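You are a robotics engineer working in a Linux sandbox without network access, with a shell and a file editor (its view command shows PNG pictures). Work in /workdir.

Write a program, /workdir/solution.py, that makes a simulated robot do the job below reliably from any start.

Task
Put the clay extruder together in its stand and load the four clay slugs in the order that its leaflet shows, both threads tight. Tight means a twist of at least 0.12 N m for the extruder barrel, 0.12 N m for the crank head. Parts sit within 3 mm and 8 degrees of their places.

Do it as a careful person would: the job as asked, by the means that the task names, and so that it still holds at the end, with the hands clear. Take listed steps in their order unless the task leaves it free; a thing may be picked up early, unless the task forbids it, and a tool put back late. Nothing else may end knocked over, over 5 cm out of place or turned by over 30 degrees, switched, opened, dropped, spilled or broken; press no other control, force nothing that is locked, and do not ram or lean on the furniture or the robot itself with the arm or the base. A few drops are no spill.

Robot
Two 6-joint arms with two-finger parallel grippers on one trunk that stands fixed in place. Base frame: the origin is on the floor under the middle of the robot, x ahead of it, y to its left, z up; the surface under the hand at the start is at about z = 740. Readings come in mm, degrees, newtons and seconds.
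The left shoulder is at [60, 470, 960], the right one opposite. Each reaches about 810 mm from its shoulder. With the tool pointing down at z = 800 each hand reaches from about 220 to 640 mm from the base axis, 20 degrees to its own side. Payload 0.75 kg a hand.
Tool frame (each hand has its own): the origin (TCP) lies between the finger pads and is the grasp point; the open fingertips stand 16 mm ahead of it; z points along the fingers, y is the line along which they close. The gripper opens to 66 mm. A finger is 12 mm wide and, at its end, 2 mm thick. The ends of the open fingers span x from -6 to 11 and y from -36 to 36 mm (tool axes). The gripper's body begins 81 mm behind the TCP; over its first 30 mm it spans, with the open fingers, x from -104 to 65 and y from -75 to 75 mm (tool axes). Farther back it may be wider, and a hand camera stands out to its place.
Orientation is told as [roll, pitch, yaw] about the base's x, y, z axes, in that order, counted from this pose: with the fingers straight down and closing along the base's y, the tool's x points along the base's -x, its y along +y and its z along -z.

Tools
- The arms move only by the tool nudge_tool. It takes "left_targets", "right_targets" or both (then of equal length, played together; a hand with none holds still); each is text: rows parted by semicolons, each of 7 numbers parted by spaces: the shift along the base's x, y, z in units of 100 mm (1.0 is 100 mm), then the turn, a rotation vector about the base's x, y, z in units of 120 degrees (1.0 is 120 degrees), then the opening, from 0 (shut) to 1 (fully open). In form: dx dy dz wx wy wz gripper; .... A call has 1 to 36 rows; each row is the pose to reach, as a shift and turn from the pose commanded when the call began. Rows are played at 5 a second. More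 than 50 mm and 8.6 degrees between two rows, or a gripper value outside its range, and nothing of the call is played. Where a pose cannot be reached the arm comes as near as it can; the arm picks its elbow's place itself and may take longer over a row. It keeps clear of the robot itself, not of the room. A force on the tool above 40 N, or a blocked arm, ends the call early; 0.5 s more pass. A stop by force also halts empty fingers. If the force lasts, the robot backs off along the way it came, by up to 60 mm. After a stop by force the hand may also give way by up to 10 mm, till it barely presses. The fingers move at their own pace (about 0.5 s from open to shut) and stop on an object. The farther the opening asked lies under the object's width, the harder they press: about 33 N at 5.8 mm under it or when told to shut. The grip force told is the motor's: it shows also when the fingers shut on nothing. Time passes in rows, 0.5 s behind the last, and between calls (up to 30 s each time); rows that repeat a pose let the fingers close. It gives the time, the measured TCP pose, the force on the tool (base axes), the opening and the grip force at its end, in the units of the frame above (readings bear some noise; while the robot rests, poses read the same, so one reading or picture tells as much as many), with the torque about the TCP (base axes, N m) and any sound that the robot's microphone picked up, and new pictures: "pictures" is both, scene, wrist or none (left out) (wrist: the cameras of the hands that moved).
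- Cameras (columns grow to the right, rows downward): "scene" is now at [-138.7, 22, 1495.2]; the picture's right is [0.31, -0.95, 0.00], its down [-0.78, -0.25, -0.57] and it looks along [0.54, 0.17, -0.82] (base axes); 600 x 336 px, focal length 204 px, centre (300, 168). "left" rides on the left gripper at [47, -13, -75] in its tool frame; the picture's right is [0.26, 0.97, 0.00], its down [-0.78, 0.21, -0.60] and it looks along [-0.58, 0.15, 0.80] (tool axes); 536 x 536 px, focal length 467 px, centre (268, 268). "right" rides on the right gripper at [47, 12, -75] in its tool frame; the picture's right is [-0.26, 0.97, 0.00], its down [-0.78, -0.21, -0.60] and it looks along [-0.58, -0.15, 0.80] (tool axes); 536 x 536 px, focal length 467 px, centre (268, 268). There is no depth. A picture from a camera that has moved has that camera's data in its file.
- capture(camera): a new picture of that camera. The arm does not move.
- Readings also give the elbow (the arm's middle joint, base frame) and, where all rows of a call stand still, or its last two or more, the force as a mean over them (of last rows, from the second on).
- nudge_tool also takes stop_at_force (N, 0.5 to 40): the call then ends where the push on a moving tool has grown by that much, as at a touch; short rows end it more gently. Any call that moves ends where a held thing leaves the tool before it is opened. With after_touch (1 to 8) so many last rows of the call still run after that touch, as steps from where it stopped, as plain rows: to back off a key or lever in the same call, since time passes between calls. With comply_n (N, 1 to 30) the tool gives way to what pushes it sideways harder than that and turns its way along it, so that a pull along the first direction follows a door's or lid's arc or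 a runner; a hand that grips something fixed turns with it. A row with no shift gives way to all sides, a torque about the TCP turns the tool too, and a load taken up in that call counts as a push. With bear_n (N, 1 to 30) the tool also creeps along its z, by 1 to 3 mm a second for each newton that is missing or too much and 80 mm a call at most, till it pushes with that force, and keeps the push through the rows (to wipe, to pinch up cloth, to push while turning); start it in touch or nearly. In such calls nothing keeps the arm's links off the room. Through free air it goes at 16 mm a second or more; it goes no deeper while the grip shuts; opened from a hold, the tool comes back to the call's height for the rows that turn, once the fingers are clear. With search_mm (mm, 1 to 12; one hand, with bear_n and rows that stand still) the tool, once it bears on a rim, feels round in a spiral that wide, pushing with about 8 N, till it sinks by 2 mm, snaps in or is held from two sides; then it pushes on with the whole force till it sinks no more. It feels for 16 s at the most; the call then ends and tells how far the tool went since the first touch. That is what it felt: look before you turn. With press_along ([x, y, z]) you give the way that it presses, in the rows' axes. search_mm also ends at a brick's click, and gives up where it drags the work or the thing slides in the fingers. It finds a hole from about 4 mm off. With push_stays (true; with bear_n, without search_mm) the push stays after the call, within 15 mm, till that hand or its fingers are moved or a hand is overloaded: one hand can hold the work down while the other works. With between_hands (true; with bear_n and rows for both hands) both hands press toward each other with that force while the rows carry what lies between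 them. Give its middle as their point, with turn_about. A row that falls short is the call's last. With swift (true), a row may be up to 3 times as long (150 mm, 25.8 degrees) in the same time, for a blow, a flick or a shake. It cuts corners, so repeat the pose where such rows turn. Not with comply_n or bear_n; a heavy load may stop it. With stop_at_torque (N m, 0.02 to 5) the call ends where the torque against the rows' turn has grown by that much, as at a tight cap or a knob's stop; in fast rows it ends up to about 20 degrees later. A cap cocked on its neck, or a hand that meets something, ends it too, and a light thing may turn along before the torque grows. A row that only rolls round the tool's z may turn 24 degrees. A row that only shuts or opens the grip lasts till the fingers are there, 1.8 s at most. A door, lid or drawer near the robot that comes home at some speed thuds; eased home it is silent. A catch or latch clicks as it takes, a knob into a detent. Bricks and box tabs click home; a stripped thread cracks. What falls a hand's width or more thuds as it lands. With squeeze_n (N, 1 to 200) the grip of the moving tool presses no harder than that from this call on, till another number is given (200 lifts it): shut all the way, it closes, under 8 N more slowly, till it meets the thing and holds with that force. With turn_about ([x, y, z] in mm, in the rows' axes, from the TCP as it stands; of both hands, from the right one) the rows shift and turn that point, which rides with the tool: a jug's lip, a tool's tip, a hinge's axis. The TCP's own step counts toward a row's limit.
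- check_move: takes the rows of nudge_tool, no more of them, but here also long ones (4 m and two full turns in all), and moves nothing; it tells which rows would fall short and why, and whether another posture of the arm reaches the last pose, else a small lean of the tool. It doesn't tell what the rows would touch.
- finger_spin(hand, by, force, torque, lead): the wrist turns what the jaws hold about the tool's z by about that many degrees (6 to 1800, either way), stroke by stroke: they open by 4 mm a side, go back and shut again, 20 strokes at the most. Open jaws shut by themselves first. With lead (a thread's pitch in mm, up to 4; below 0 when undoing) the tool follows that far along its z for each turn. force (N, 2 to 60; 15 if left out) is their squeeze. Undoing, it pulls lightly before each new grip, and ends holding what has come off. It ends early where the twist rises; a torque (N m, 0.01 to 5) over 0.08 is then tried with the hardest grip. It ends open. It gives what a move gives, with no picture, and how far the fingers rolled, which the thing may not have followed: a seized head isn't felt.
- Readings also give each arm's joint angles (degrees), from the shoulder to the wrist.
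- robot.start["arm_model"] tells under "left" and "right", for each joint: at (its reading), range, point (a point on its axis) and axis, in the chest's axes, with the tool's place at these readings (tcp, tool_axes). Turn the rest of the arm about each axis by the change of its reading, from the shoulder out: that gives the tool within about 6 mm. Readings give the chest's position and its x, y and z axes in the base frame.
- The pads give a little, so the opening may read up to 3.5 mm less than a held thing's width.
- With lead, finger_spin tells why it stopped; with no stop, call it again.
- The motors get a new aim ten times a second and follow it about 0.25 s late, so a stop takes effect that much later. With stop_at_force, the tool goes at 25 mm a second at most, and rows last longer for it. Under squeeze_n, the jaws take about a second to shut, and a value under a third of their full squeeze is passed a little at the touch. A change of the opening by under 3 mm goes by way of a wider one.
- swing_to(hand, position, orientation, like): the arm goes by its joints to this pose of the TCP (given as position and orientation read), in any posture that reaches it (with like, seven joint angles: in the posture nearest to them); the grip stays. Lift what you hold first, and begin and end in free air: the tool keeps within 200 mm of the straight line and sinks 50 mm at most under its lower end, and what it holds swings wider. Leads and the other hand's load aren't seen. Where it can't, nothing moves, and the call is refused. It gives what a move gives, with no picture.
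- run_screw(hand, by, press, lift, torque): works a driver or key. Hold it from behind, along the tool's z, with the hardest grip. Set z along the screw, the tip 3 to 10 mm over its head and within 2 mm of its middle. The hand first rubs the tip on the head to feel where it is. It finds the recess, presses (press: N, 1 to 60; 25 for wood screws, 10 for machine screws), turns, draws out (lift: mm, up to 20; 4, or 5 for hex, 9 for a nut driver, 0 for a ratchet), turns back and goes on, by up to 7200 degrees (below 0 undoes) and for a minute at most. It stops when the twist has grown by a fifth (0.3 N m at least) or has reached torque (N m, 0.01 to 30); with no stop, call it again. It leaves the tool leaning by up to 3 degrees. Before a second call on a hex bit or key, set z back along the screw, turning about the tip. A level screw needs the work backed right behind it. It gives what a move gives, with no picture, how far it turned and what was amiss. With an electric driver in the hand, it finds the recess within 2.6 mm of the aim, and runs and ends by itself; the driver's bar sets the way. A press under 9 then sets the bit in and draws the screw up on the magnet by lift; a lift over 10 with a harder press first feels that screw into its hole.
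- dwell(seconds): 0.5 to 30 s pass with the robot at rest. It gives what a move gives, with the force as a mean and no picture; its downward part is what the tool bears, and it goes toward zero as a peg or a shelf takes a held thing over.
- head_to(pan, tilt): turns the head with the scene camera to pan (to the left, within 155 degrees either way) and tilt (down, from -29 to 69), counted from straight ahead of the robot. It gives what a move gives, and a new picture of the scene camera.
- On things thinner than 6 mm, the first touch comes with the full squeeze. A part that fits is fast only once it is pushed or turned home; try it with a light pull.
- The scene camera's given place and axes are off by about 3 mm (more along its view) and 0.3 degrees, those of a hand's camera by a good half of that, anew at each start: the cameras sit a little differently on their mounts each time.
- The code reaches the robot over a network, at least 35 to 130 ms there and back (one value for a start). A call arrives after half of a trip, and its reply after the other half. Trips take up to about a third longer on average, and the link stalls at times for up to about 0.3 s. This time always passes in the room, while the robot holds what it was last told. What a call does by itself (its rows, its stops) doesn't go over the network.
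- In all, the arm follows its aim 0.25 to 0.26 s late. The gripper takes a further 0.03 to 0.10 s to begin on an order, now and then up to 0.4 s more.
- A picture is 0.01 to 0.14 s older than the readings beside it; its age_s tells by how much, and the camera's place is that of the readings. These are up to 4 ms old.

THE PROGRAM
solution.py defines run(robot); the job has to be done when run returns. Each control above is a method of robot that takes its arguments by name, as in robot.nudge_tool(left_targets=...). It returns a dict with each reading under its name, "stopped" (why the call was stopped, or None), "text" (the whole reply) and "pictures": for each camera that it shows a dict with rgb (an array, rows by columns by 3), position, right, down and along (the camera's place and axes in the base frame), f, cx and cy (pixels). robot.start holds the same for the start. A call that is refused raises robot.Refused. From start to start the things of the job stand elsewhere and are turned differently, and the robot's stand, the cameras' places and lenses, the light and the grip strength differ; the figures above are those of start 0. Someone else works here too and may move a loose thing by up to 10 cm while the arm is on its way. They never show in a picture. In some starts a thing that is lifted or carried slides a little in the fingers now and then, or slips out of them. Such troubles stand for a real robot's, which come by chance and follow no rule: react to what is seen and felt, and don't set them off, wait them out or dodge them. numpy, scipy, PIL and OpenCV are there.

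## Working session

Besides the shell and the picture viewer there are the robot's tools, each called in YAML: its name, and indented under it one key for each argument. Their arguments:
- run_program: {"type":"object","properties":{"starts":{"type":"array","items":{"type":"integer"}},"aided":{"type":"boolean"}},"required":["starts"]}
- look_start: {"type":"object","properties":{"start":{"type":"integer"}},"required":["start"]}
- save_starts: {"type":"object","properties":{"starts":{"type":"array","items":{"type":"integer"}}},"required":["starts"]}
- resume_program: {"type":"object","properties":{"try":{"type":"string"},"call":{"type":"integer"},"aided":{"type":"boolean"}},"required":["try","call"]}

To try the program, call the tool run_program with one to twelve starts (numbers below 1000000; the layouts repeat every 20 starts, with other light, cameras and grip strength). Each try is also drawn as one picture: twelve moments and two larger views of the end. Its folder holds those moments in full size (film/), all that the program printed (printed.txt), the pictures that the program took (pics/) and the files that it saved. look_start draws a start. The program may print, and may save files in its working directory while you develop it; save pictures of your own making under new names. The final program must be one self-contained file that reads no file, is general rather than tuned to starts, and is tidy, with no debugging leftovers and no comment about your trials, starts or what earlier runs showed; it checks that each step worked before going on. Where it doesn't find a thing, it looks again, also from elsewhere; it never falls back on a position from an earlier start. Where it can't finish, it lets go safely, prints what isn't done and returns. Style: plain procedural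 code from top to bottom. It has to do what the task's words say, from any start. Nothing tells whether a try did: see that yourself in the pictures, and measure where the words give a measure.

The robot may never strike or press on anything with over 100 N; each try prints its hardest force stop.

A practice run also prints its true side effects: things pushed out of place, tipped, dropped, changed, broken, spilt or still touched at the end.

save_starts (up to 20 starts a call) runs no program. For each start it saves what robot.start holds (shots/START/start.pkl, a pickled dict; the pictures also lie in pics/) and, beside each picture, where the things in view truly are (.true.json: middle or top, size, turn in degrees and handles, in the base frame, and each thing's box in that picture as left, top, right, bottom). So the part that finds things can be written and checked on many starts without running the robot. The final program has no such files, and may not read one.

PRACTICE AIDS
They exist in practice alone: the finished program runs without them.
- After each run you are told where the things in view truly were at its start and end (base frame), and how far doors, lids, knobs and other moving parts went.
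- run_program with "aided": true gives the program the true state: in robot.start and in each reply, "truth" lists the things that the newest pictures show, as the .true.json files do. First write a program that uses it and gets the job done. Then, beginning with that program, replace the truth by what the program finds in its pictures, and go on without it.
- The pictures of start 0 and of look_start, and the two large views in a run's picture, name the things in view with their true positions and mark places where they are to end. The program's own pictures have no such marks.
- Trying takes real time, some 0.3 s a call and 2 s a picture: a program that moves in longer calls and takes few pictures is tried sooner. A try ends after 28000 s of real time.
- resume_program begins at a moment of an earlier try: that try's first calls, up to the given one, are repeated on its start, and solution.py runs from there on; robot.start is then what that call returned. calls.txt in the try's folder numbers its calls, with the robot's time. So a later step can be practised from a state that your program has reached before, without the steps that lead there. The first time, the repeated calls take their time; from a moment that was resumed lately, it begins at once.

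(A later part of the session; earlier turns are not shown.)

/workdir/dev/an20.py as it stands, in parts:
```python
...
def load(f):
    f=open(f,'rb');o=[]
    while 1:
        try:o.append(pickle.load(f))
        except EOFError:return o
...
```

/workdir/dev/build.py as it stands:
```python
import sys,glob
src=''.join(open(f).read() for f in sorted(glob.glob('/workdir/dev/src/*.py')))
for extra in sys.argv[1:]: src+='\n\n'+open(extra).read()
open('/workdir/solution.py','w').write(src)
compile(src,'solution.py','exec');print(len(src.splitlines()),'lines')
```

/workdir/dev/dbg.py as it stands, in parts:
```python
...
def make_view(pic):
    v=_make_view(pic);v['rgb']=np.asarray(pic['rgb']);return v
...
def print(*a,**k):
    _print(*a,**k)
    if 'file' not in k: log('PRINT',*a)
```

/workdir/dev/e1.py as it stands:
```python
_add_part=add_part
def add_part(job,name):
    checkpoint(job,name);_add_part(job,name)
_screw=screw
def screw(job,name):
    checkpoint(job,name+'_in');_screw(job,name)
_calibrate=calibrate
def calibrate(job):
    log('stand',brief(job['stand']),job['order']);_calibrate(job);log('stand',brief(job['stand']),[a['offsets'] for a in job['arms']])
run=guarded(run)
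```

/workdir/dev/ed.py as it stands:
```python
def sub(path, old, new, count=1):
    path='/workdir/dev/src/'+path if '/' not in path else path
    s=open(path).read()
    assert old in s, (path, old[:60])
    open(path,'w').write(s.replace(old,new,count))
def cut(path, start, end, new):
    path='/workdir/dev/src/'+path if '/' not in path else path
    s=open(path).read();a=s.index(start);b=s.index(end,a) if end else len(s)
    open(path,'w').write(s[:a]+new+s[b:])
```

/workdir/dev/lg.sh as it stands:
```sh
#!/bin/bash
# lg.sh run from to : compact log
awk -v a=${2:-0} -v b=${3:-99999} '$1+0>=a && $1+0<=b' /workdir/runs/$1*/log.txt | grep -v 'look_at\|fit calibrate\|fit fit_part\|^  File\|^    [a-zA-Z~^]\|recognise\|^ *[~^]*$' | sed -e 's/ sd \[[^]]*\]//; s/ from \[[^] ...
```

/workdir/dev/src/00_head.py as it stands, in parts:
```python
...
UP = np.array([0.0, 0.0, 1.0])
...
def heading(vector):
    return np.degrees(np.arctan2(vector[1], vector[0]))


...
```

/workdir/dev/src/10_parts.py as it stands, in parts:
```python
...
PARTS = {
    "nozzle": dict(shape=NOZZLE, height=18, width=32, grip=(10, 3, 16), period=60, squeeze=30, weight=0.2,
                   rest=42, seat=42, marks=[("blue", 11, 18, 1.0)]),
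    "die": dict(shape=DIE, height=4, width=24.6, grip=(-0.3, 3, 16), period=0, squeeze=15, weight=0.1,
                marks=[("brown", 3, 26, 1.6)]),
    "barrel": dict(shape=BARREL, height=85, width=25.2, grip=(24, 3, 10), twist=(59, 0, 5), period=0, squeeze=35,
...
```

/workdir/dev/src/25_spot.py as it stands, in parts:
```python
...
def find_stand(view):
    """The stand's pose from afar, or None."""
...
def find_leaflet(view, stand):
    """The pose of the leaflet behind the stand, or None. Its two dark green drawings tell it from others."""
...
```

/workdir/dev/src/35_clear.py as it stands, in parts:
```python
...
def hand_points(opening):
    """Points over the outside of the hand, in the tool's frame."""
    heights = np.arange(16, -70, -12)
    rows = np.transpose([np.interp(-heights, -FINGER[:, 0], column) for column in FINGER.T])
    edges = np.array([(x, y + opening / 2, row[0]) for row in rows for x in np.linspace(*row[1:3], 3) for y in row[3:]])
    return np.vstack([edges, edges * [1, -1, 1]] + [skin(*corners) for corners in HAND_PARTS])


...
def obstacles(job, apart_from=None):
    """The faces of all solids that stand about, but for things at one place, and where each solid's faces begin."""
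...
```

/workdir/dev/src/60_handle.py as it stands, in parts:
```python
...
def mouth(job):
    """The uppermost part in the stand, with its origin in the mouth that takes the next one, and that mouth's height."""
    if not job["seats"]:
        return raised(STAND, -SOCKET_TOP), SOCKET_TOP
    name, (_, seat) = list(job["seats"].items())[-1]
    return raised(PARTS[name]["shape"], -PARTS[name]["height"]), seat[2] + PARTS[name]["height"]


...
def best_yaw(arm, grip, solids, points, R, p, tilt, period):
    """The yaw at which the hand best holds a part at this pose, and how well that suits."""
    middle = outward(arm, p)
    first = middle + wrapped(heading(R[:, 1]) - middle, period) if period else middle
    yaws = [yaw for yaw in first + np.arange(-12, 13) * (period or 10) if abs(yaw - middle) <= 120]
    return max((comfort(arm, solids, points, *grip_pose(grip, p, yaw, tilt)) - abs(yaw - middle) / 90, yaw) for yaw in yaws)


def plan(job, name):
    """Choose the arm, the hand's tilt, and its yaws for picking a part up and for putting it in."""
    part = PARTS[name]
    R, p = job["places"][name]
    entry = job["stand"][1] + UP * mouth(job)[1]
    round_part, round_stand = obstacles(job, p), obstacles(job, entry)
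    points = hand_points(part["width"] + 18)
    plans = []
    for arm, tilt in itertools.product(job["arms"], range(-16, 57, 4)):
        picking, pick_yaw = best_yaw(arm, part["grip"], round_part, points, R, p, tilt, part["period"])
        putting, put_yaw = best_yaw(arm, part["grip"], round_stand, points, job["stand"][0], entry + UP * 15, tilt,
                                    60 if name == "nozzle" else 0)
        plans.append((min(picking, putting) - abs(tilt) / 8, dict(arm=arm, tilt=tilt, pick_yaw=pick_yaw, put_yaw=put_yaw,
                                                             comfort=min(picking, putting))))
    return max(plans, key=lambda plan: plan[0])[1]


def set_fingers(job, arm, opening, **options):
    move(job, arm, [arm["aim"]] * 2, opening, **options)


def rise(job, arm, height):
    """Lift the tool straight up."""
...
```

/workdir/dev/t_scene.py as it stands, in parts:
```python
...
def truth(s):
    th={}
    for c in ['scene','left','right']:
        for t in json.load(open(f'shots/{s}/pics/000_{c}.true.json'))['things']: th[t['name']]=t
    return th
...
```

```bash
cd /workdir && python3 - <<'EOF'
import sys;sys.path.insert(0,'/workdir/dev')
from ed import *
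cut('60_handle.py','def plan(','def set_fingers(','''def plan(job, name):
    """Choose the arm, the hand's tilt, and its yaws for picking a part up and for putting it in."""
    part = PARTS[name]
    R, p = job["places"][name]
    entry = job["stand"][1] + UP * (mouth(job)[1] + 15)
    round_part, round_stand = obstacles(job, p), obstacles(job, entry)
    points = hand_points(part["width"] + 18)
    coming_in = np.vstack([points, points - [0, 0, 25]])
    best = dict(score=-np.inf)
    for tilt, arm in itertools.product(sorted(range(-16, 57, 4), key=abs), job["arms"]):
        if best["score"] > 10 - abs(tilt) / 8:
            break
        picking, pick_yaw = best_yaw(arm, part["grip"], round_part, coming_in, R, p, tilt, part["period"])
        putting, put_yaw = best_yaw(arm, part["grip"], round_stand, points, job["stand"][0], entry, tilt,
                                    60 if name == "nozzle" else 0)
        comfort = min(picking, putting)
        if comfort - abs(tilt) / 8 > best["score"]:
            best = dict(score=comfort - abs(tilt) / 8, comfort=comfort, arm=arm, tilt=tilt, pick_yaw=pick_yaw, put_yaw=put_yaw)
    return best


''')
EOF
python3 dev/build.py; cat > dev/t_leaf.py <<'EOF'
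import sys;sys.path.insert(0,'/workdir/dev')
from t_scene import *
P=[(s,pickle.load(open(f'runs/007_start{s}/log.pkl','rb'))[1][1]['pictures']['scene']) for s in(2,3,7,12,16,18)]
for s,pic in P:
    v=make_view(pic);st=find_stand(v);lf=find_leaflet(v,st[1]);print(s,st[1],lf[1]-st[1],heading(lf[0][:,0]))
EOF
python3 dev/t_leaf.py; grep -h leaflet shots/*/pics/*.true.json | head -3; python3 - <<'EOF'
import sys;sys.path.insert(0,'/workdir/dev')
from t_scene import *
for s in range(20):
    th=truth(s);l=th.get('extruder leaflet');print(s,l and (np.array(l['centre'])-th['extruder stand']['centre'],l['yaw']),end=' | ')
EOF
```

```text
1381 lines
2 [482.54  86.   740.  ] [157.58 -74.2    3.21] 1.7127632507516315
3 [472.55 -14.35 740.  ] [200.02 -46.09   0.3 ] -4.6697006472242455
7 [420.3  131.15 740.  ] [198.24   9.51  -0.4 ] 2.7802317617463217
12 [375.73  86.87 740.  ] [149.8  -14.58   1.6 ] -0.6059536994663521
16 [477.56  89.03 740.  ] [168.69 -45.53   1.39] -3.6102446027703854
18 [481.62  41.38 740.  ] [202.9   26.05   3.91] -6.6483411018071275
{"time_s": 0.0, "things": [{"name": "extruder nozzle", "centre": [539.0, 13.0, 749.0], "size": [37.0, 32.0, 18.0], "yaw": 169.0, "tilt": 0, "foot_top_z": [740.0, 758.0]}, {"name": "die disc", "centre": [497.0, -235.0, 757.0], "size": [25.0, 25.0, 4.0], "yaw": -88.0, "tilt": 0, "foot_top_z": [755.0, 759.0]}, {"name": "purple clay slug", "centre": [379.0, -153.0, 747.0], "size": [19.0, 19.0, 15.0], "yaw": -7.0, "tilt": 0, "foot_top_z": [740.0, 755.0]}, {"name": "white clay slug", "centre": [370.0, 121.0, 747.0], "size": [19.0, 19.0, 15.0], "yaw": -46.0, "tilt": 0, "foot_top_z": [740.0, 755.0], "box": [185, 39, 211, 70]}, {"name": "black clay slug", "centre": [413.0, 156.0, 747.0], "size": [19.0, 19.0, 15.0], "yaw": -100.0, "tilt": 0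, "foot_top_z": [740.0, 755.0], "box": [219, 107, 242, 135]}, {"name": "extruder barrel", "centre": [552.0, -161.0, 783.0], "size": [28.0, 28.0, 85.0], "yaw": -97.0, "tilt": 0, "foot_top_z": [740.0, 825.0]}, {"name": "crank head", "centre": [485.0, 137.0, 779.0], "size": [34.0, 74.0, 79.0], "yaw": 54.0, "tilt": 0, "foot_top_z": [740.0, 819.0], "box": [148, 171, 222, 261]}, {"name": "extruder stand", "centre": [425.0, -15.0, 765.0], "size": [150.0, 110.0, 51.0], "yaw": -90.0, "tilt": 0, "foot_top_z": [740.0, 791.0], "box": [0, 0, 115, 137]}, {"name": "label", "centre": [393.0, 323.0, 802.0], "size": [60.0, 80.0, 0.0], "yaw": -90.0, "tilt": 0, "foot_top_z": [802.0, 803.0], "box": [390, 118, 510, 222]}, {"name": "die rest", "centre": [497.0, -235.0, 747.0], "size": [50.0, 40.0, 15.0], "yaw": -88.0, "tilt": 0, "foot_top_z": [740.0, 755.0]}, {"name": "oval teal stone", "centre": [365.0, -335.0, 745.0], "size": [16.0, 23.0, 11.0], "yaw": -90.0, "tilt": 0, "foot_top_z": [740.0, 751.0]}, {"name": "label stand", "centre": [395.0, 323.0, 771.0], "size": [70.0, 90.0, 62.0], "yaw": -90.0, "tilt": 0, "foot_top_z": [740.0, 802.0], "box": [367, 88, 489, 220]}, {"name": "small daisy stone", "centre": [330.0, -382.0, 745.0], "size": [25.0, 25.0, 11.0], "yaw": -70.0, "tilt": 0, "foot_top_z": [740.0, 751.0]}, {"name": "purple teardrop stone", "centre": [398.0, -384.0, 745.0], "size": [23.0, 30.0, 11.0], "yaw": -115.0, "tilt": 0, "foot_top_z": [740.0, 751.0]}, {"name": "pink mailer right inner wall", "centre": [343.0, 413.0, 741.0], "handles": [[343.0, 392.0, 741.0]], "moves": "turns", "axis": [-1.0, 0.0, 0.0], "pivot": [343.0, 441.0, 741.0], "now": -0.0, "shut_open": [90.0, 0.0], "box": [497, 77, 536, 174]}, {"name": "extruder leaflet", "centre": [696.0, 1.0, 873.0], "size": [420.0, 193.0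, 265.0], "yaw": -93.0, "tilt": 0, "foot_top_z": [740.0, 1005.0], "box": [0, 268, 243, 536]}]}
{"time_s": 0.0, "things": [{"name": "extruder nozzle", "centre": [539.0, 13.0, 749.0], "size": [37.0, 32.0, 18.0], "yaw": 169.0, "tilt": 0, "foot_top_z": [740.0, 758.0], "box": [467, 250, 480, 273]}, {"name": "die disc", "centre": [497.0, -235.0, 757.0], "size": [25.0, 25.0, 4.0], "yaw": -88.0, "tilt": 0, "foot_top_z": [755.0, 759.0], "box": [171, 280, 201, 305]}, {"name": "purple clay slug", "centre": [379.0, -153.0, 747.0], "size": [19.0, 19.0, 15.0], "yaw": -7.0, "tilt": 0, "foot_top_z": [740.0, 755.0], "box": [219, 109, 247, 142]}, {"name": "white clay slug", "centre": [370.0, 121.0, 747.0], "size": [19.0, 19.0, 15.0], "yaw": -46.0, "tilt": 0, "foot_top_z": [740.0, 755.0]}, {"name": "black clay slug", "centre": [413.0, 156.0, 747.0], "size": [19.0, 19.0, 15.0], "yaw": -100.0, "tilt": 0, "foot_top_z": [740.0, 755.0]}, {"name": "extruder barrel", "centre": [552.0, -161.0, 783.0], "size": [28.0, 28.0, 85.0], "yaw": -97.0, "tilt": 0, "foot_top_z": [740.0, 825.0], "box": [273, 297, 312, 391]}, {"name": "crank head", "centre": [485.0, 137.0, 779.0], "size": [34.0, 74.0, 79.0], "yaw": 54.0, "tilt": 0, "foot_top_z": [740.0, 819.0]}, {"name": "extruder stand", "centre": [425.0, -15.0, 765.0], "size": [150.0, 110.0, 51.0], "yaw": -90.0, "tilt": 0, "foot_top_z": [740.0, 791.0], "box": [321, 14, 536, 227]}, {"name": "label", "centre": [393.0, 323.0, 802.0], "size": [60.0, 80.0, 0.0], "yaw": -90.0, "tilt": 0, "foot_top_z": [802.0, 803.0]}, {"name": "die rest", "centre": [497.0, -235.0, 747.0], "size": [50.0, 40.0, 15.0], "yaw": -88.0, "tilt": 0, "foot_top_z": [740.0, 755.0], "box": [151, 255, 224, 308]}, {"name": "oval teal stone", "centre": [365.0, -335.0, 745.0], "size": [16.0, 23.0,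 11.0], "yaw": -90.0, "tilt": 0, "foot_top_z": [740.0, 751.0], "box": [0, 171, 5, 191]}, {"name": "label stand", "centre": [395.0, 323.0, 771.0], "size": [70.0, 90.0, 62.0], "yaw": -90.0, "tilt": 0, "foot_top_z": [740.0, 802.0]}, {"name": "small daisy stone", "centre": [330.0, -382.0, 745.0], "size": [25.0, 25.0, 11.0], "yaw": -70.0, "tilt": 0, "foot_top_z": [740.0, 751.0]}, {"name": "purple teardrop stone", "centre": [398.0, -384.0, 745.0], "size": [23.0, 30.0, 11.0], "yaw": -115.0, "tilt": 0, "foot_top_z": [740.0, 751.0]}, {"name": "pink mailer right inner wall", "centre": [343.0, 413.0, 741.0], "handles": [[343.0, 392.0, 741.0]], "moves": "turns", "axis": [-1.0, 0.0, 0.0], "pivot": [343.0, 441.0, 741.0], "now": -0.0, "shut_open": [90.0, 0.0]}, {"name": "extruder leaflet", "centre": [696.0, 1.0, 873.0], "size": [420.0, 193.0, 265.0], "yaw": -93.0, "tilt": 0, "foot_top_z": [740.0, 1005.0], "box": [255, 303, 536, 536]}]}
{"time_s": 0.0, "things": [{"name": "extruder nozzle", "centre": [539.0, 13.0, 749.0], "size": [37.0, 32.0, 18.0], "yaw": 169.0, "tilt": 0, "foot_top_z": [740.0, 758.0], "box": [340, 143, 348, 150]}, {"name": "die disc", "centre": [497.0, -235.0, 757.0], "size": [25.0, 25.0, 4.0], "yaw": -88.0, "tilt": 0, "foot_top_z": [755.0, 759.0]}, {"name": "purple clay slug", "centre": [379.0, -153.0, 747.0], "size": [19.0, 19.0, 15.0], "yaw": -7.0, "tilt": 0, "foot_top_z": [740.0, 755.0]}, {"name": "white clay slug", "centre": [370.0, 121.0, 747.0], "size": [19.0, 19.0, 15.0], "yaw": -46.0, "tilt": 0, "foot_top_z": [740.0, 755.0]}, {"name": "black clay slug", "centre": [413.0, 156.0, 747.0], "size": [19.0, 19.0, 15.0], "yaw": -100.0, "tilt": 0, "foot_top_z": [740.0, 755.0]}, {"name": "extruder barrel", "centre": [552.0, -161.0, 783.0], "size": [28.0, 28.0, 85.0], "yaw":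 -97.0, "tilt": 0, "foot_top_z": [740.0, 825.0], "box": [378, 141, 390, 156]}, {"name": "crank head", "centre": [485.0, 137.0, 779.0], "size": [34.0, 74.0, 79.0], "yaw": 54.0, "tilt": 0, "foot_top_z": [740.0, 819.0], "box": [310, 135, 324, 153]}, {"name": "extruder stand", "centre": [425.0, -15.0, 765.0], "size": [150.0, 110.0, 51.0], "yaw": -90.0, "tilt": 0, "foot_top_z": [740.0, 791.0], "box": [326, 153, 364, 182]}, {"name": "label", "centre": [393.0, 323.0, 802.0], "size": [60.0, 80.0, 0.0], "yaw": -90.0, "tilt": 0, "foot_top_z": [802.0, 803.0], "box": [261, 139, 280, 155]}, {"name": "die rest", "centre": [497.0, -235.0, 747.0], "size": [50.0, 40.0, 15.0], "yaw": -88.0, "tilt": 0, "foot_top_z": [740.0, 755.0], "box": [391, 162, 402, 172]}, {"name": "oval teal stone", "centre": [365.0, -335.0, 745.0], "size": [16.0, 23.0, 11.0], "yaw": -90.0, "tilt": 0, "foot_top_z": [740.0, 751.0]}, {"name": "label stand", "centre": [395.0, 323.0, 771.0], "size": [70.0, 90.0, 62.0], "yaw": -90.0, "tilt": 0, "foot_top_z": [740.0, 802.0], "box": [262, 139, 283, 164]}, {"name": "small daisy stone", "centre": [330.0, -382.0, 745.0], "size": [25.0, 25.0, 11.0], "yaw": -70.0, "tilt": 0, "foot_top_z": [740.0, 751.0], "box": [430, 206, 437, 213]}, {"name": "purple teardrop stone", "centre": [398.0, -384.0, 745.0], "size": [23.0, 30.0, 11.0], "yaw": -115.0, "tilt": 0, "foot_top_z": [740.0, 751.0], "box": [429, 192, 436, 199]}, {"name": "pink mailer right inner wall", "centre": [343.0, 413.0, 741.0], "handles": [[343.0, 392.0, 741.0]], "moves": "turns", "axis": [-1.0, 0.0, 0.0], "pivot": [343.0, 441.0, 741.0], "now": -0.0, "shut_open": [90.0, 0.0], "box": [240, 150, 260, 168]}, {"name": "extruder leaflet", "centre": [696.0, 1.0, 873.0], "size": [420.0, 193.0, 265.0], "yaw": -93.0, "tilt": 0, "foot_top_z":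 [740.0, 1005.0], "box": [308, 64, 418, 148]}]}
0 (array([271.,  16., 108.]), -93.0) | 1 None | 2 None | 3 None | 4 None | 5 None | 6 None | 7 None | 8 None | 9 None | 10 None | 11 (array([291., -49., 108.]), -96.0) | 12 (array([244., -17., 108.]), -90.0) | 13 None | 14 None | 15 (array([297.,   2., 108.]), -105.0) | 16 (array([261., -54., 108.]), -93.0) | 17 None | 18 None | 19 None | 
```

```bash
cd /workdir && python3 dev/build.py dev/dbg.py dev/e1.py && python3 -m pyflakes solution.py 2>/dev/null | head
```

```text
1528 lines
```

run_program:
  starts: [100,111,116,105]

```text
start 100: the program ran to its end; ended at 1404 s after 675 calls; force stops 0; side effects: none; picture: runs/021_start100/film.png
truly, at the start (base frame, mm): extruder nozzle middle [539.0, 13.0, 749.0], turned 169.0 degrees; die disc middle [497.0, -235.0, 757.0], turned -88.0 degrees; purple clay slug middle [379.0, -153.0, 747.0], turned -7.0 degrees; black clay slug middle [413.0, 156.0, 747.0], turned -100.0 degrees; extruder barrel middle [552.0, -161.0, 783.0], turned -97.0 degrees; crank head middle [485.0, 137.0, 779.0], turned 54.0 degrees; label middle [393.0, 323.0, 802.0], turned -90.0 degrees; label stand middle [395.0, 323.0, 771.0], turned -90.0 degrees; extruder stand middle [425.0, -15.0, 765.0], turned -90.0 degrees; pink mailer right inner wall middle [343.0, 413.0, 741.0], turned to -0.0 degrees (shut 90.0, open 0.0); pink mailer right outer wall middle [343.0, 475.0, 741.0], turned to -0.0 degrees (shut 90.0, open 0.0); pink mailer right back ear middle [421.0, 484.0, 741.0], turned to 0.0 degrees (shut 90.0, open 0.0); pink mailer right front ear middle [265.0, 484.0, 741.0], turned to -0.0 degrees (shut 90.0, open 0.0); extruder leaflet middle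 [696.0, 1.0, 873.0], turned -93.0 degrees; oval teal stone middle [365.0, -335.0, 745.0], turned -90.0 degrees; pink mailer right lid wing middle [503.0, 491.0, 741.0], turned to 0.0 degrees (shut 90.0, open 0.0)
truly, at the end (base frame, mm): extruder nozzle middle [425.0, -15.0, 791.0], turned 148.0 degrees; brass piston middle [424.0, -15.0, 858.0], turned -87.0 degrees; extruder barrel middle [425.0, -15.0, 833.0], turned -80.0 degrees; crank head middle [425.0, -15.0, 904.0], turned 34.0 degrees; label middle [393.0, 323.0, 802.0], turned -90.0 degrees; brass necklace middle [394.0, -540.0, 753.0], turned -90.0 degrees; pink mailer right outer wall middle [343.0, 475.0, 741.0], turned to -0.0 degrees (shut 90.0, open 0.0); pink mailer right inner wall middle [343.0, 413.0, 741.0], turned to -0.0 degrees (shut 90.0, open 0.0); setting pad middle [395.0, -540.0, 745.0], turned -90.0 degrees; small daisy stone middle [330.0, -382.0, 745.0], turned -70.0 degrees; pink mailer right front ear middle [265.0, 484.0, 741.0], turned to -0.0 degrees (shut 90.0, open 0.0); pink mailer right back ear middle [421.0, 484.0, 741.0], turned to 0.0 degrees (shut 90.0, open 0.0); purple teardrop stone middle [398.0, -384.0, 745.0], turned -115.0 degrees; label stand middle [395.0, 323.0, 771.0], turned -90.0 degrees; pink mailer middle [343.0, 585.0, 741.0], turned -90.0 degrees; oval teal stone middle [365.0, -335.0, 745.0], turned -90.0 degrees
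truly, parts that move: pink mailer right inner wall turns from 90 (shut) to 0 (open) degrees: -0 at the start, -0 to -0 on the way, -0 at the end; pink mailer right outer wall turns from 90 (shut) to 0 (open) degrees: -0 at the start, -0 to -0 on the way, -0 at the end; pink mailer right back ear turns from 90 (shut) to 0 (open) degrees: 0 at the start, 0 to 0 on the way, 0 at the end; pink mailer right front ear turns from 90 (shut) to 0 (open) degrees: -0 at the start, -0 to -0 on the way, -0 at the end; pink mailer right lid wing turns from 90 (shut) to 0 (open) degrees: 0 at the start, 0 to 0 on the way, 0 at the end; pink mailer front wall turns from 90 (shut) to 0 (open) degrees: 0 at the start, 0 to 0 on the way, 0 at the end; pink mailer back wall turns from 90 (shut) to 0 (open) degrees: -0 at the start, -0 to -0 on the way, -0 at the end; pink mailer lid turns from 90 (shut) to 0 (open) degrees: -0 at the start, -0 to -0 on the way, -0 at the end
The extruder is put together and loaded, and both threads are tight.

start 111: the program ran to its end; ended at 2622 s after 1570 calls; force stops 0; side effects: none; picture: runs/021_start111/film.png
truly, at the start (base frame, mm): extruder nozzle middle [492.0, -127.0, 749.0], turned -9.0 degrees; purple clay slug middle [279.0, 29.0, 747.0], turned 128.0 degrees; pink clay slug middle [298.0, 93.0, 747.0], turned 103.0 degrees; brass piston middle [490.0, -177.0, 748.0], turned -103.0 degrees; extruder barrel middle [417.0, 118.0, 783.0], turned -132.0 degrees; crank head middle [489.0, 43.0, 779.0], turned -140.0 degrees; die rest middle [311.0, -198.0, 747.0], turned -105.0 degrees; extruder stand middle [375.0, -65.0, 765.0], turned -90.0 degrees; label middle [343.0, 273.0, 802.0], turned -90.0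 degrees; extruder leaflet middle [666.0, -114.0, 873.0], turned -96.0 degrees; purple teardrop stone middle [348.0, -434.0, 745.0], turned -115.0 degrees; label stand middle [345.0, 273.0, 771.0], turned -90.0 degrees; small daisy stone middle [280.0, -432.0, 745.0], turned -70.0 degrees; pink mailer right inner wall middle [293.0, 363.0, 741.0], turned to -0.0 degrees (shut 90.0, open 0.0)
truly, at the end (base frame, mm): extruder nozzle middle [375.0, -65.0, 791.0], turned -30.0 degrees; purple clay slug middle [375.0, -65.0, 879.0], turned 165.0 degrees; white clay slug middle [280.0, -107.0, 747.0], turned 89.0 degrees; pink clay slug middle [298.0, 93.0, 747.0], turned 103.0 degrees; black clay slug middle [231.0, -101.0, 747.0], turned 128.0 degrees; brass piston middle [490.0, -177.0, 748.0], turned -103.0 degrees; extruder barrel middle [375.0, -65.0, 833.0], turned -177.0 degrees; crank head middle [489.0, 43.0, 779.0], turned -140.0 degrees; purple teardrop stone middle [348.0, -434.0, 745.0], turned -115.0 degrees; small daisy stone middle [280.0, -432.0, 745.0], turned -70.0 degrees; pink mailer right back ear middle [371.0, 434.0, 741.0], turned to 0.0 degrees (shut 90.0, open 0.0); pink mailer right outer wall middle [293.0, 425.0, 741.0], turned to -0.0 degrees (shut 90.0, open 0.0); oval teal stone middle [315.0, -385.0, 745.0], turned -90.0 degrees; pink mailer back wall middle [373.0, 535.0, 741.0], turned to -0.0 degrees (shut 90.0, open 0.0); pink mailer middle [293.0, 535.0, 741.0], turned -90.0 degrees; square pink stone middle [415.0, -432.0, 745.0], turned -80.0 degrees
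truly, parts that move: pink mailer right inner wall turns from 90 (shut) to 0 (open) degrees: -0 at the start, -0 to -0 on the way, -0 at the end; pink mailer right back ear turns from 90 (shut) to 0 (open) degrees: 0 at the start, 0 to 0 on the way, 0 at the end; pink mailer right outer wall turns from 90 (shut) to 0 (open) degrees: -0 at the start, -0 to -0 on the way, -0 at the end; pink mailer back wall turns from 90 (shut) to 0 (open) degrees: -0 at the start, -0 to -0 on the way, -0 at the end; pink mailer right front ear turns from 90 (shut) to 0 (open) degrees: -0 at the start, -0 to -0 on the way, -0 at the end; pink mailer right lid wing turns from 90 (shut) to 0 (open) degrees: 0 at the start, 0 to 0 on the way, 0 at the end; pink mailer lid turns from 90 (shut) to 0 (open) degrees: -0 at the start, -0 to -0 on the way, -0 at the end; pink mailer front wall turns from 90 (shut) to 0 (open) degrees: 0 at the start, 0 to 0 on the way, 0 at the end
barrel: the barrel does not get tight
purple: the purple is stuck in the mouth
purple: the purple is stuck in the mouth
purple: the purple is stuck in the mouth
purple: the purple is stuck in the mouth
purple: the purple is stuck in the mouth
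purple: the purple is stuck in the mouth
Stopped, because the purple could not be put in its place. Not done: purple, white, pink, black, piston, crank.

start 116: the program ran to its end; ended at 1420 s after 689 calls; force stops 0; side effects: none; picture: runs/021_start116/film.png
truly, at the start (base frame, mm): extruder nozzle middle [572.0, -33.0, 749.0], turned -39.0 degrees; die disc middle [519.0, -127.0, 757.0], turned -109.0 degrees; purple clay slug middle [577.0, 53.0, 747.0], turned 28.0 degrees; white clay slug middle [288.0, 188.0, 747.0], turned 128.0 degrees; pink clay slug middle [337.0, 83.0, 747.0], turned 157.0 degrees; black clay slug middle [580.0, 99.0, 747.0], turned -19.0 degrees; brass piston middle [364.0, -148.0, 748.0], turned 114.0 degrees; extruder barrel middle [371.0, 21.0, 783.0], turned 95.0 degrees; crank head middle [370.0, 326.0, 779.0], turned -57.0 degrees; extruder stand middle [475.0, 85.0, 765.0], turned -90.0 degrees; small daisy stone middle [380.0, -282.0, 745.0], turned -70.0 degrees; die rest middle [519.0, -127.0, 747.0], turned -109.0 degrees; label middle [443.0, 423.0, 802.0], turned -90.0 degrees; round yellow stone middle [480.0, -235.0, 745.0], turned -105.0 degrees; purple teardrop stone middle [448.0, -284.0, 745.0], turned -115.0 degrees; label stand middle [445.0, 423.0, 771.0], turned -90.0 degrees
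truly, at the end (base frame, mm): extruder nozzle middle [475.0, 85.0, 791.0], turned -32.0 degrees; extruder barrel middle [475.0, 85.0, 833.0], turned 105.0 degrees; crank head middle [475.0, 85.0, 904.0], turned -55.0 degrees; label middle [443.0, 423.0, 802.0], turned -90.0 degrees; brass necklace middle [444.0, -440.0, 753.0], turned -90.0 degrees; pink mailer right inner wall middle [393.0, 513.0, 741.0], turned to -0.0 degrees (shut 90.0, open 0.0); label stand middle [445.0, 423.0, 771.0], turned -90.0 degrees; pink mailer right wall top middle [393.0, 544.0, 741.0], turned to -0.0 degrees (shut 90.0, open 0.0); setting pad middle [445.0, -440.0, 745.0], turned -90.0 degrees; pink mailer right front ear middle [315.0, 584.0, 741.0], turned to -0.0 degrees (shut 90.0, open 0.0); pink mailer right outer wall middle [393.0, 575.0, 741.0], turned to -0.0 degrees (shut 90.0, open 0.0); small daisy stone middle [380.0, -282.0, 745.0], turned -70.0 degrees; pink mailer right back ear middle [471.0, 584.0, 741.0], turned to 0.0 degrees (shut 90.0, open 0.0); purple teardrop stone middle [448.0, -284.0, 745.0], turned -115.0 degrees; pink mailer front wall middle [314.0, 685.0, 741.0], turned to 0.0 degrees (shut 90.0, open 0.0); pink mailer middle [393.0, 685.0, 741.0], turned -90.0 degrees
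truly, parts that move: pink mailer right inner wall turns from 90 (shut) to 0 (open) degrees: -0 at the start, -0 to -0 on the way, -0 at the end; pink mailer right front ear turns from 90 (shut) to 0 (open) degrees: -0 at the start, -0 to -0 on the way, -0 at the end; pink mailer right outer wall turns from 90 (shut) to 0 (open) degrees: -0 at the start, -0 to -0 on the way, -0 at the end; pink mailer right back ear turns from 90 (shut) to 0 (open) degrees: 0 at the start, 0 to 0 on the way, 0 at the end; pink mailer right wall top turns from 90 (shut) to 0 (open) degrees: -0 at the start, -0 to -0 on the way, -0 at the end; pink mailer right lid wing turns from 90 (shut) to 0 (open) degrees: 0 at the start, 0 to 0 on the way, 0 at the end; pink mailer back wall turns from 90 (shut) to 0 (open) degrees: -0 at the start, -0 to -0 on the way, -0 at the end; pink mailer front wall turns from 90 (shut) to 0 (open) degrees: 0 at the start, 0 to 0 on the way, 0 at the end
black: the black is no longer where it was
black: the black is no longer where it was
black: the black is no longer where it was
The extruder is put together and loaded, and both threads are tight.

start 105: the program ran to its end; ended at 3352 s after 2421 calls; force stops 0; side effects: none; picture: runs/021_start105/film.png
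truly, at the start (base frame, mm): extruder nozzle middle [531.0, 5.0, 749.0], turned 164.0 degrees; die disc middle [336.0, -91.0, 757.0], turned -115.0 degrees; purple clay slug middle [490.0, 170.0, 747.0], turned 75.0 degrees; white clay slug middle [405.0, -122.0, 747.0], turned 29.0 degrees; brass piston middle [518.0, 70.0, 748.0], turned -103.0 degrees; extruder barrel middle [238.0, 74.0, 783.0], turned 2.0 degrees; crank head middle [498.0, -181.0, 779.0], turned 146.0 degrees; die rest middle [336.0, -91.0, 747.0], turned -115.0 degrees; extruder stand middle [425.0, 35.0, 765.0], turned -90.0 degrees; oval teal stone middle [365.0, -285.0, 745.0], turned -90.0 degrees; round yellow stone middle [430.0, -285.0, 745.0], turned -105.0 degrees; small daisy stone middle [330.0, -332.0, 745.0], turned -70.0 degrees; purple teardrop stone middle [398.0, -334.0, 745.0], turned -115.0 degrees; square pink stone middle [465.0, -332.0, 745.0], turned -80.0 degrees; label middle [393.0, 373.0, 802.0], turned -90.0 degrees; extruder leaflet middle [675.0, -41.0, 873.0], turned -91.0 degrees
truly, at the end (base frame, mm): extruder nozzle middle [426.0, 36.0, 796.0], turned 148.0 degrees; purple clay slug middle [490.0, 170.0, 747.0], turned 75.0 degrees; black clay slug middle [333.0, 157.0, 747.0], turned -120.0 degrees; brass piston middle [518.0, 70.0, 748.0], turned -103.0 degrees; extruder barrel middle [440.0, 38.0, 836.0], turned -53.0 degrees; crank head middle [498.0, -181.0, 779.0], turned 146.0 degrees; label middle [393.0, 373.0, 802.0], turned -90.0 degrees; brass necklace middle [394.0, -490.0, 753.0], turned -90.0 degrees; pink mailer right inner wall middle [343.0, 463.0, 741.0], turned to -0.0 degrees (shut 90.0, open 0.0); pink mailer right wall top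 middle [343.0, 494.0, 741.0], turned to -0.0 degrees (shut 90.0, open 0.0); setting pad middle [395.0, -490.0, 745.0], turned -90.0 degrees; label stand middle [395.0, 373.0, 771.0], turned -90.0 degrees; pink mailer right outer wall middle [343.0, 525.0, 741.0], turned to -0.0 degrees (shut 90.0, open 0.0); pink mailer right front ear middle [265.0, 534.0, 741.0], turned to -0.0 degrees (shut 90.0, open 0.0); pink mailer right back ear middle [421.0, 534.0, 741.0], turned to 0.0 degrees (shut 90.0, open 0.0); small daisy stone middle [330.0, -332.0, 745.0], turned -70.0 degrees
truly, parts that move: pink mailer right inner wall turns from 90 (shut) to 0 (open) degrees: -0 at the start, -0 to -0 on the way, -0 at the end; pink mailer right outer wall turns from 90 (shut) to 0 (open) degrees: -0 at the start, -0 to -0 on the way, -0 at the end; pink mailer right front ear turns from 90 (shut) to 0 (open) degrees: -0 at the start, -0 to -0 on the way, -0 at the end; pink mailer right back ear turns from 90 (shut) to 0 (open) degrees: 0 at the start, 0 to 0 on the way, 0 at the end; pink mailer front wall turns from 90 (shut) to 0 (open) degrees: 0 at the start, 0 to 0 on the way, 0 at the end; pink mailer right wall top turns from 90 (shut) to 0 (open) degrees: -0 at the start, -0 to -0 on the way, -0 at the end; pink mailer right lid wing turns from 90 (shut) to 0 (open) degrees: 0 at the start, 0 to 0 on the way, 0 at the end
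barrel: the barrel does not get tight
barrel: the left arm was stopped: stopped in row 3 (left hand): the held thing left the tool; the commanded pose is now the measured one
barrel: the barrel does not get tight
barrel: the left arm was stopped: stopped in row 3 (left hand): the held thing left the tool; the commanded pose is now the measured one
barrel: the barrel doesn't show in the stand
barrel: the barrel was not found
Stopped, because the barrel could not be put in its place. Not done: barrel, purple, white, pink, black, piston, crank.
```

```bash
cd /workdir; W=210 dev/lg.sh 021_start111 90 330 | grep -v 'travel\|rise\|fingers\|steer'
```

```text
 91 280.1 locate barrel
 93 286.8 plan barrel -> {score=8.17 comfort=9.67 arm=left tilt=12 pick_yaw=-14.81 put_yaw=-59.59}
 93 286.8 pick left barrel -14.81 12
 100 301.7 fit measure_load share 0.71 n 223 p [2.1 -0.1 9.9] r [-21.8 -168.7 2.4]
 100 301.7 put_in left barrel -59.59
 102 308.7 fit measure_load share 0.79 n 225 p [2.2 -0.1 9.9] r [-21.8 -168.7 2.5]
 102 308.7 fit measure_mouth share 0.88 n 528 p [373.4 -63. 801.6] r [0. 0.4 -0.1]
 102 308.7 measure_mouth -> (R[0. 0.4 -1.2] [373.3 -63. 801.7])
 104 312.7 fit measure_load share 0.85 n 222 p [2.2 -0.2 9.9] r [-21.7 -168.6 2.5]
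 104 312.7 fingertip_room left -> 16.77
 115 329.5 down 0:-0.2,0.5,6.9 0:0.1,0.2,4.3 0:0.2,-0.2,3.4 0:0.0,0.0,3.6 0.5:0.1,0.1,3.6 1:0.2,-0.1,3.4
 118 335.3 CHECKPOINT barrel_in
 118 335.3 screw barrel
 118 335.3 plan_strokes barrel -> (right 0 (-100.60 205.40))
 125 359.6 grip tcp [372.7 -65.9 863.2] yaw -154.5 F [-2.6 -3.2 -0.2] T 0.03 op 28.8
 151 393.1 twists 5 6 3 7 9 3 1 7 3 3 -3 6 5 3 0 -1 1 -0 5 4 10 7 1 8 3 -1
 151 393.1 stroke 306 turned 304 dev [-1.3 -1.2 -2.4] [0.9 2.2 -0.3] op 28.8
 160 417.0 grip tcp [373.3 -65.8 861.9] yaw -154.8 F [-7.8 -10.6 -0.4] T 0.03 op 27.9
 186 449.8 twists 4 0 4 3 6 9 2 3 3 9 5 4 1 5 4 5 8 4 5 2 9 7 1 0 6 3
 186 449.8 stroke 306 turned 304 dev [-1.5 -0.9 -3.1] [0.5 1. -1.8] op 26.7
 195 473.5 grip tcp [372.7 -66.5 862.1] yaw -154.4 F [-1.7 -1.2 -0.4] T -0.01 op 27.8
 221 506.4 twists 3 8 6 3 1 6 7 1 -1 2 2 7 3 9 7 7 1 4 4 3 9 2 1 4 5 1
 221 506.4 stroke 306 turned 304 dev [-2.6 -0.3 -3.] [0.3 2. 2.6] op 26.6
 230 529.9 grip tcp [372.4 -66.7 860.] yaw -154.6 F [-6.5 -9.7 0.4] T 0.08 op 28.3
 251 556.2 twists 7 3 5 8 -5 -0 8 10 4 8 3 12 7 20 15 24 21 26 24 48 45
 251 556.2 stroke 306 turned 162 dev [-1.2 -0.8 -2.6] [0.6 2. -0.6] op 26.8
 263 579.1 grip tcp [374. -66.4 858.4] yaw -154.9 F [2.9 3.6 1.3] T 0.02 op 29.1
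 275 591.6 twists -0 16 12 24 24 9 1 11 19 14 45 42
 275 591.6 stroke 306 turned 26 dev [-0.9 0.3 -2.5] [-0.1 1.3 -0.2] op 26.9
 284 606.1 grip tcp [373.7 -66.2 859.2] yaw -154.7 F [-0.1 1.4 -1.2] T 0.02 op 29.0
 298 620.5 twists 2 28 25 18 16 5 -0 8 23 22 36 29 57 54
 298 620.5 stroke 306 turned 30 dev [0. 0.7 -2.6] [1.6 1.2 0.2] op 26.9
 306 634.0 grip tcp [372.4 -66. 859.3] yaw -154.8 F [-4.6 -5.5 -0.7] T 0.05 op 28.8
 320 649.2 twists -1 24 17 22 17 14 10 11 10 5 16 10 58 59
 320 649.2 stroke 306 turned 34 dev [0.2 0.4 -2.8] [0.6 0.9 -0.1] op 27.6
 329 664.2 grip tcp [372.8 -65.6 859.7] yaw -154.8 F [0.3 0.4 0.1] T 0.01 op 29.0
```

```bash
cd /workdir && W=210 dev/lg.sh 021_start105 34 260 | grep -v 'travel\|rise\|fingers'
```

```text
 35 149.0 plan nozzle -> {score=0.07 comfort=3.07 arm=right tilt=24 pick_yaw=42.77 put_yaw=30.07}
 36 156.6 pick right nozzle 42.77 24
 39 166.8 steer 2.5 4 6.7,5.1,-13.8/1.1 -0.2,-0.4,-1.3/0.4 
 40 168.1 steer 1.1 1.3 2.1,1.8,-8.6/0.4 -0.4,-0.7,1.2/0.2 
 43 171.7 fit measure_load share 0.96 n 254 p [1.9 -0.1 14.1] r [40.5 -151.1 -8.1]
 43 171.7 put_in right nozzle 30.07
 45 176.7 fit measure_load share 0.97 n 253 p [2. -0.1 14.] r [40.5 -151. -8.1]
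 45 176.7 fit measure_mouth share 0.90 n 435 p [419.1 35.5 791.8] r [0.2 0.3 0.1]
 45 176.7 measure_mouth -> (R[0.2 0.3 0.1] [419.1 35.5 791.8])
 46 179.5 steer 2 3 -7.5,-16.7,-6.5/0.4 0.5,0.2,0.7/0.2 
 47 180.3 fit measure_load share 0.96 n 253 p [2.1 -0.1 13.9] r [40.4 -151. -8.1]
 47 180.3 fingertip_room right -> 5.29
 48 182.5 steer 0.6 1.5 0.7,0.3,-6.9/0.3 0.2,0.5,-0.2/0.2 
 48 182.5 fingertip_room right -> 5.29
 52 187.9 down 0:-0.7,-0.7,2.8 0:0.2,-0.3,1.2 0:-0.2,-0.4,1.5 0.5:-0.1,0.2,-0.4
 57 195.7 fit measure_seat share 0.95 n 433 p [419.9 36.4 781.] r [0.3 -0.2 -0.]
 57 195.7 fit measure_seat share 0.89 n 118 p [419.9 36.3 781.2] r [0.2 0. 58.1]
 57 195.7 measure_seat right nozzle -> ((R[0.2 0. 58.1] [419.9 36.3 781.2]) 0.17 0.33)
 57 195.7 CHECKPOINT die
 59 202.9 locate die
 61 209.6 plan die -> {score=8.50 comfort=10.00 arm=right tilt=12 pick_yaw=54.41 put_yaw=54.63}
 61 209.6 pick right die 54.41 12
 64 216.9 steer 2.5 4 0.9,3.5,-9.9/0.2 0.8,-0.5,-0.8/0.2 
 65 218.1 steer 1.1 1.3 1.8,0.9,-8.6/0.2 -0.0,-0.0,-1.2/0.2 
 68 222.3 fit measure_load share 0.82 n 74 p [3.5 -0.1 17.6] r [77.3 -151.1 -7.]
 68 222.3 put_in right die 54.63
 70 228.8 fit measure_load share 0.82 n 72 p [2.4 -0.3 18.5] r [75. -146.2 -9.9]
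 70 228.8 fit measure_mouth share 0.89 n 647 p [418.5 35.2 800.7] r [0.4 0.2 0.3]
 70 228.8 measure_mouth -> (R[0.4 0.2 0.1] [418.4 35. 800.9])
 72 234.0 steer 2 3 -5.2,-7.1,-9.0/5.6 0.3,1.6,4.5/0.5 0.1,-1.2,-0.9/0.1 
 73 234.8 fit measure_load share 0.82 n 74 p [3.5 -0.1 17.8] r [77.4 -151. -6.3]
 73 234.8 fingertip_room right -> 0.37
 76 239.4 steer 0.6 1.5 1.9,1.1,-8.7/6.0 0.1,-0.4,-4.3/0.2 -0.4,-0.5,-3.6/0.1 0.4,-0.0,0.7/0.3 
 79 243.6 check_inside right die
 81 250.1 fit measure_mouth share 0.86 n 845 p [418.1 34.4 798.6] r [0.5 0.3 0.4]
 81 250.1 measure_mouth -> (R[0.5 0.3 0.2] [418.2 34.4 798.7])
 81 250.1 rings 0.48 233334312332000000000000000000000000000000
 81 250.1 CHECKPOINT barrel
 83 258.4 locate barrel
 85 265.3 plan barrel -> {score=9.22 comfort=9.22 arm=left tilt=0 pick_yaw=3.59 put_yaw=-50.43}
 85 265.3 pick left barrel 3.59 0
 88 276.3 steer 2.5 4 1.3,-2.1,-74.9/0.2 1.8,-1.3,0.9/0.4 
 90 278.7 steer 1.1 1.3 1.8,-1.3,-7.1/0.4 1.1,-0.6,1.3/0.2 0.9,-0.3,1.2/0.2 
 93 282.3 fit measure_load share 0.84 n 249 p [1.9 -0. 9.5] r [-5.5 179.9 0.1]
 93 282.3 put_in left barrel -50.43
 95 289.8 fit measure_load share 0.74 n 243 p [2.4 -0.1 8.9] r [-5.2 179.2 0.2]
 95 289.8 fit measure_mouth share 0.91 n 526 p [418. 35.5 800.9] r [0.2 0.5 0.2]
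 95 289.8 measure_mouth -> (R[0.2 0.5 -0.2] [418. 35.4 801.2])
 96 293.2 steer 2 3 -9.2,11.5,-3.2/1.3 0.7,0.1,1.6/0.2 
 97 294.0 fit measure_load share 0.80 n 245 p [2.4 -0.1 9.] r [-5. 179.2 0.1]
 97 294.0 fingertip_room left -> 16.94
 103 301.8 steer 0.6 1.5 1.1,0.1,-7.1/0.1 1.2,0.0,1.8/0.4 1.0,0.1,1.7/0.3 1.1,-1.1,3.6/0.4 0.0,0.1,1.7/0.1 1.1,-1.6,-0.8/0.3 -0.2,0.4,-0.9/0.1 
 108 309.0 down 0:-0.7,1.1,3.4 0:-0.3,0.7,2.1 0:-0.1,0.7,2.0 0.5:-0.6,1.2,2.2 1:0.0,0.5,2.1
 111 314.4 CHECKPOINT barrel_in
 111 314.4 screw barrel
 111 314.4 plan_strokes barrel -> (left 0 (-203.43 102.57))
 114 324.7 steer 2.5 4 0.3,-0.2,-38.7/0.4 1.8,-0.8,0.5/0.3 
 122 334.4 steer 1.1 3.0 1.8,-0.8,-7.5/0.3 1.7,-0.4,-1.8/0.2 0.8,0.6,-3.2/0.2 0.8,0.4,4.3/0.3 1.5,-0.7,0.3/0.5 -0.2,1.2,3.7/0.1 0.7,-0.3,5.1/0.4 0.4,-0.1,3.0/0.2 0.5,-0.9,2.1/0.4 
 123 335.5 grip tcp [417.6 36.9 859.8] yaw -257.6 F [1.3 -2.1 0.5] T 0.02 op 28.9
 149 366.8 twists 2 7 4 5 6 5 2 2 5 7 7 4 6 2 6 6 -1 8 8 4 7 2 5 4 5 7
 149 366.8 stroke 306 turned 304 dev [-1.4 -1.2 -2.3] [0.4 2.5 3.9] op 28.5
 156 389.2 steer 2.5 4 0.6,0.6,-42.8/0.3 0.9,-0.8,3.5/0.2 
 157 390.5 steer 1.1 3.0 0.9,-0.8,-4.5/0.2 0.0,-1.1,1.1/0.2 
 158 391.7 grip tcp [417.7 37.1 859.1] yaw -257.6 F [13.4 -14.7 2.4] T 0.0 op 26.9
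 184 423.2 twists 5 4 -0 4 3 4 1 3 7 2 5 4 7 6 5 0 8 7 5 3 2 4 4 -1 0 5
 184 423.2 stroke 306 turned 304 dev [-1.3 -1.9 -1.7] [0.3 1.3 -0.] op 26.8
 191 443.5 steer 2.5 4 2.0,-1.0,-32.9/1.2 0.6,1.2,2.1/0.3 
 192 444.8 steer 1.1 3.0 0.6,1.2,-5.9/0.3 0.7,-0.2,0.0/0.3 
 193 446.0 grip tcp [417.8 35.9 858.8] yaw -257.5 F [10.8 -11.8 0.8] T -0.05 op 27.0
 219 476.9 twists 0 2 2 1 6 6 8 1 -1 6 6 9 4 8 3 5 0 3 1 9 2 2 5 3 2 4
 219 476.9 stroke 306 turned 304 dev [-1.7 -1. -4.] [0.1 2.1 -0.9] op 26.8
 226 497.4 steer 2.5 4 1.7,-0.1,-42.0/0.5 1.9,0.1,3.1/0.4 
 227 498.6 steer 1.1 3.0 1.9,0.1,-4.9/0.4 -0.7,-0.6,2.8/0.2 
 228 499.8 grip tcp [417.8 36.9 855.3] yaw -257.4 F [9.2 -11. 0.1] T -0.06 op 28.4
 248 522.7 twists 3 3 1 5 0 4 5 7 5 3 8 11 25 18 24 22 24 20 49 46
 248 522.7 stroke 306 turned 162 dev [-1.2 -0.2 -1.7] [0.1 1.6 -0.4] op 26.7
 254 537.5 steer 2.5 4 2.4,-0.2,-42.5/0.7 1.8,-1.3,1.9/0.5 
 256 539.9 steer 1.1 3.0 1.8,-1.3,-6.1/0.5 2.4,-2.5,2.0/0.4 0.7,-0.2,-0.8/0.1 
 257 541.1 grip tcp [416.8 36.6 858.2] yaw -257.5 F [-6.6 7.7 0.5] T 0.0 op 28.9
```

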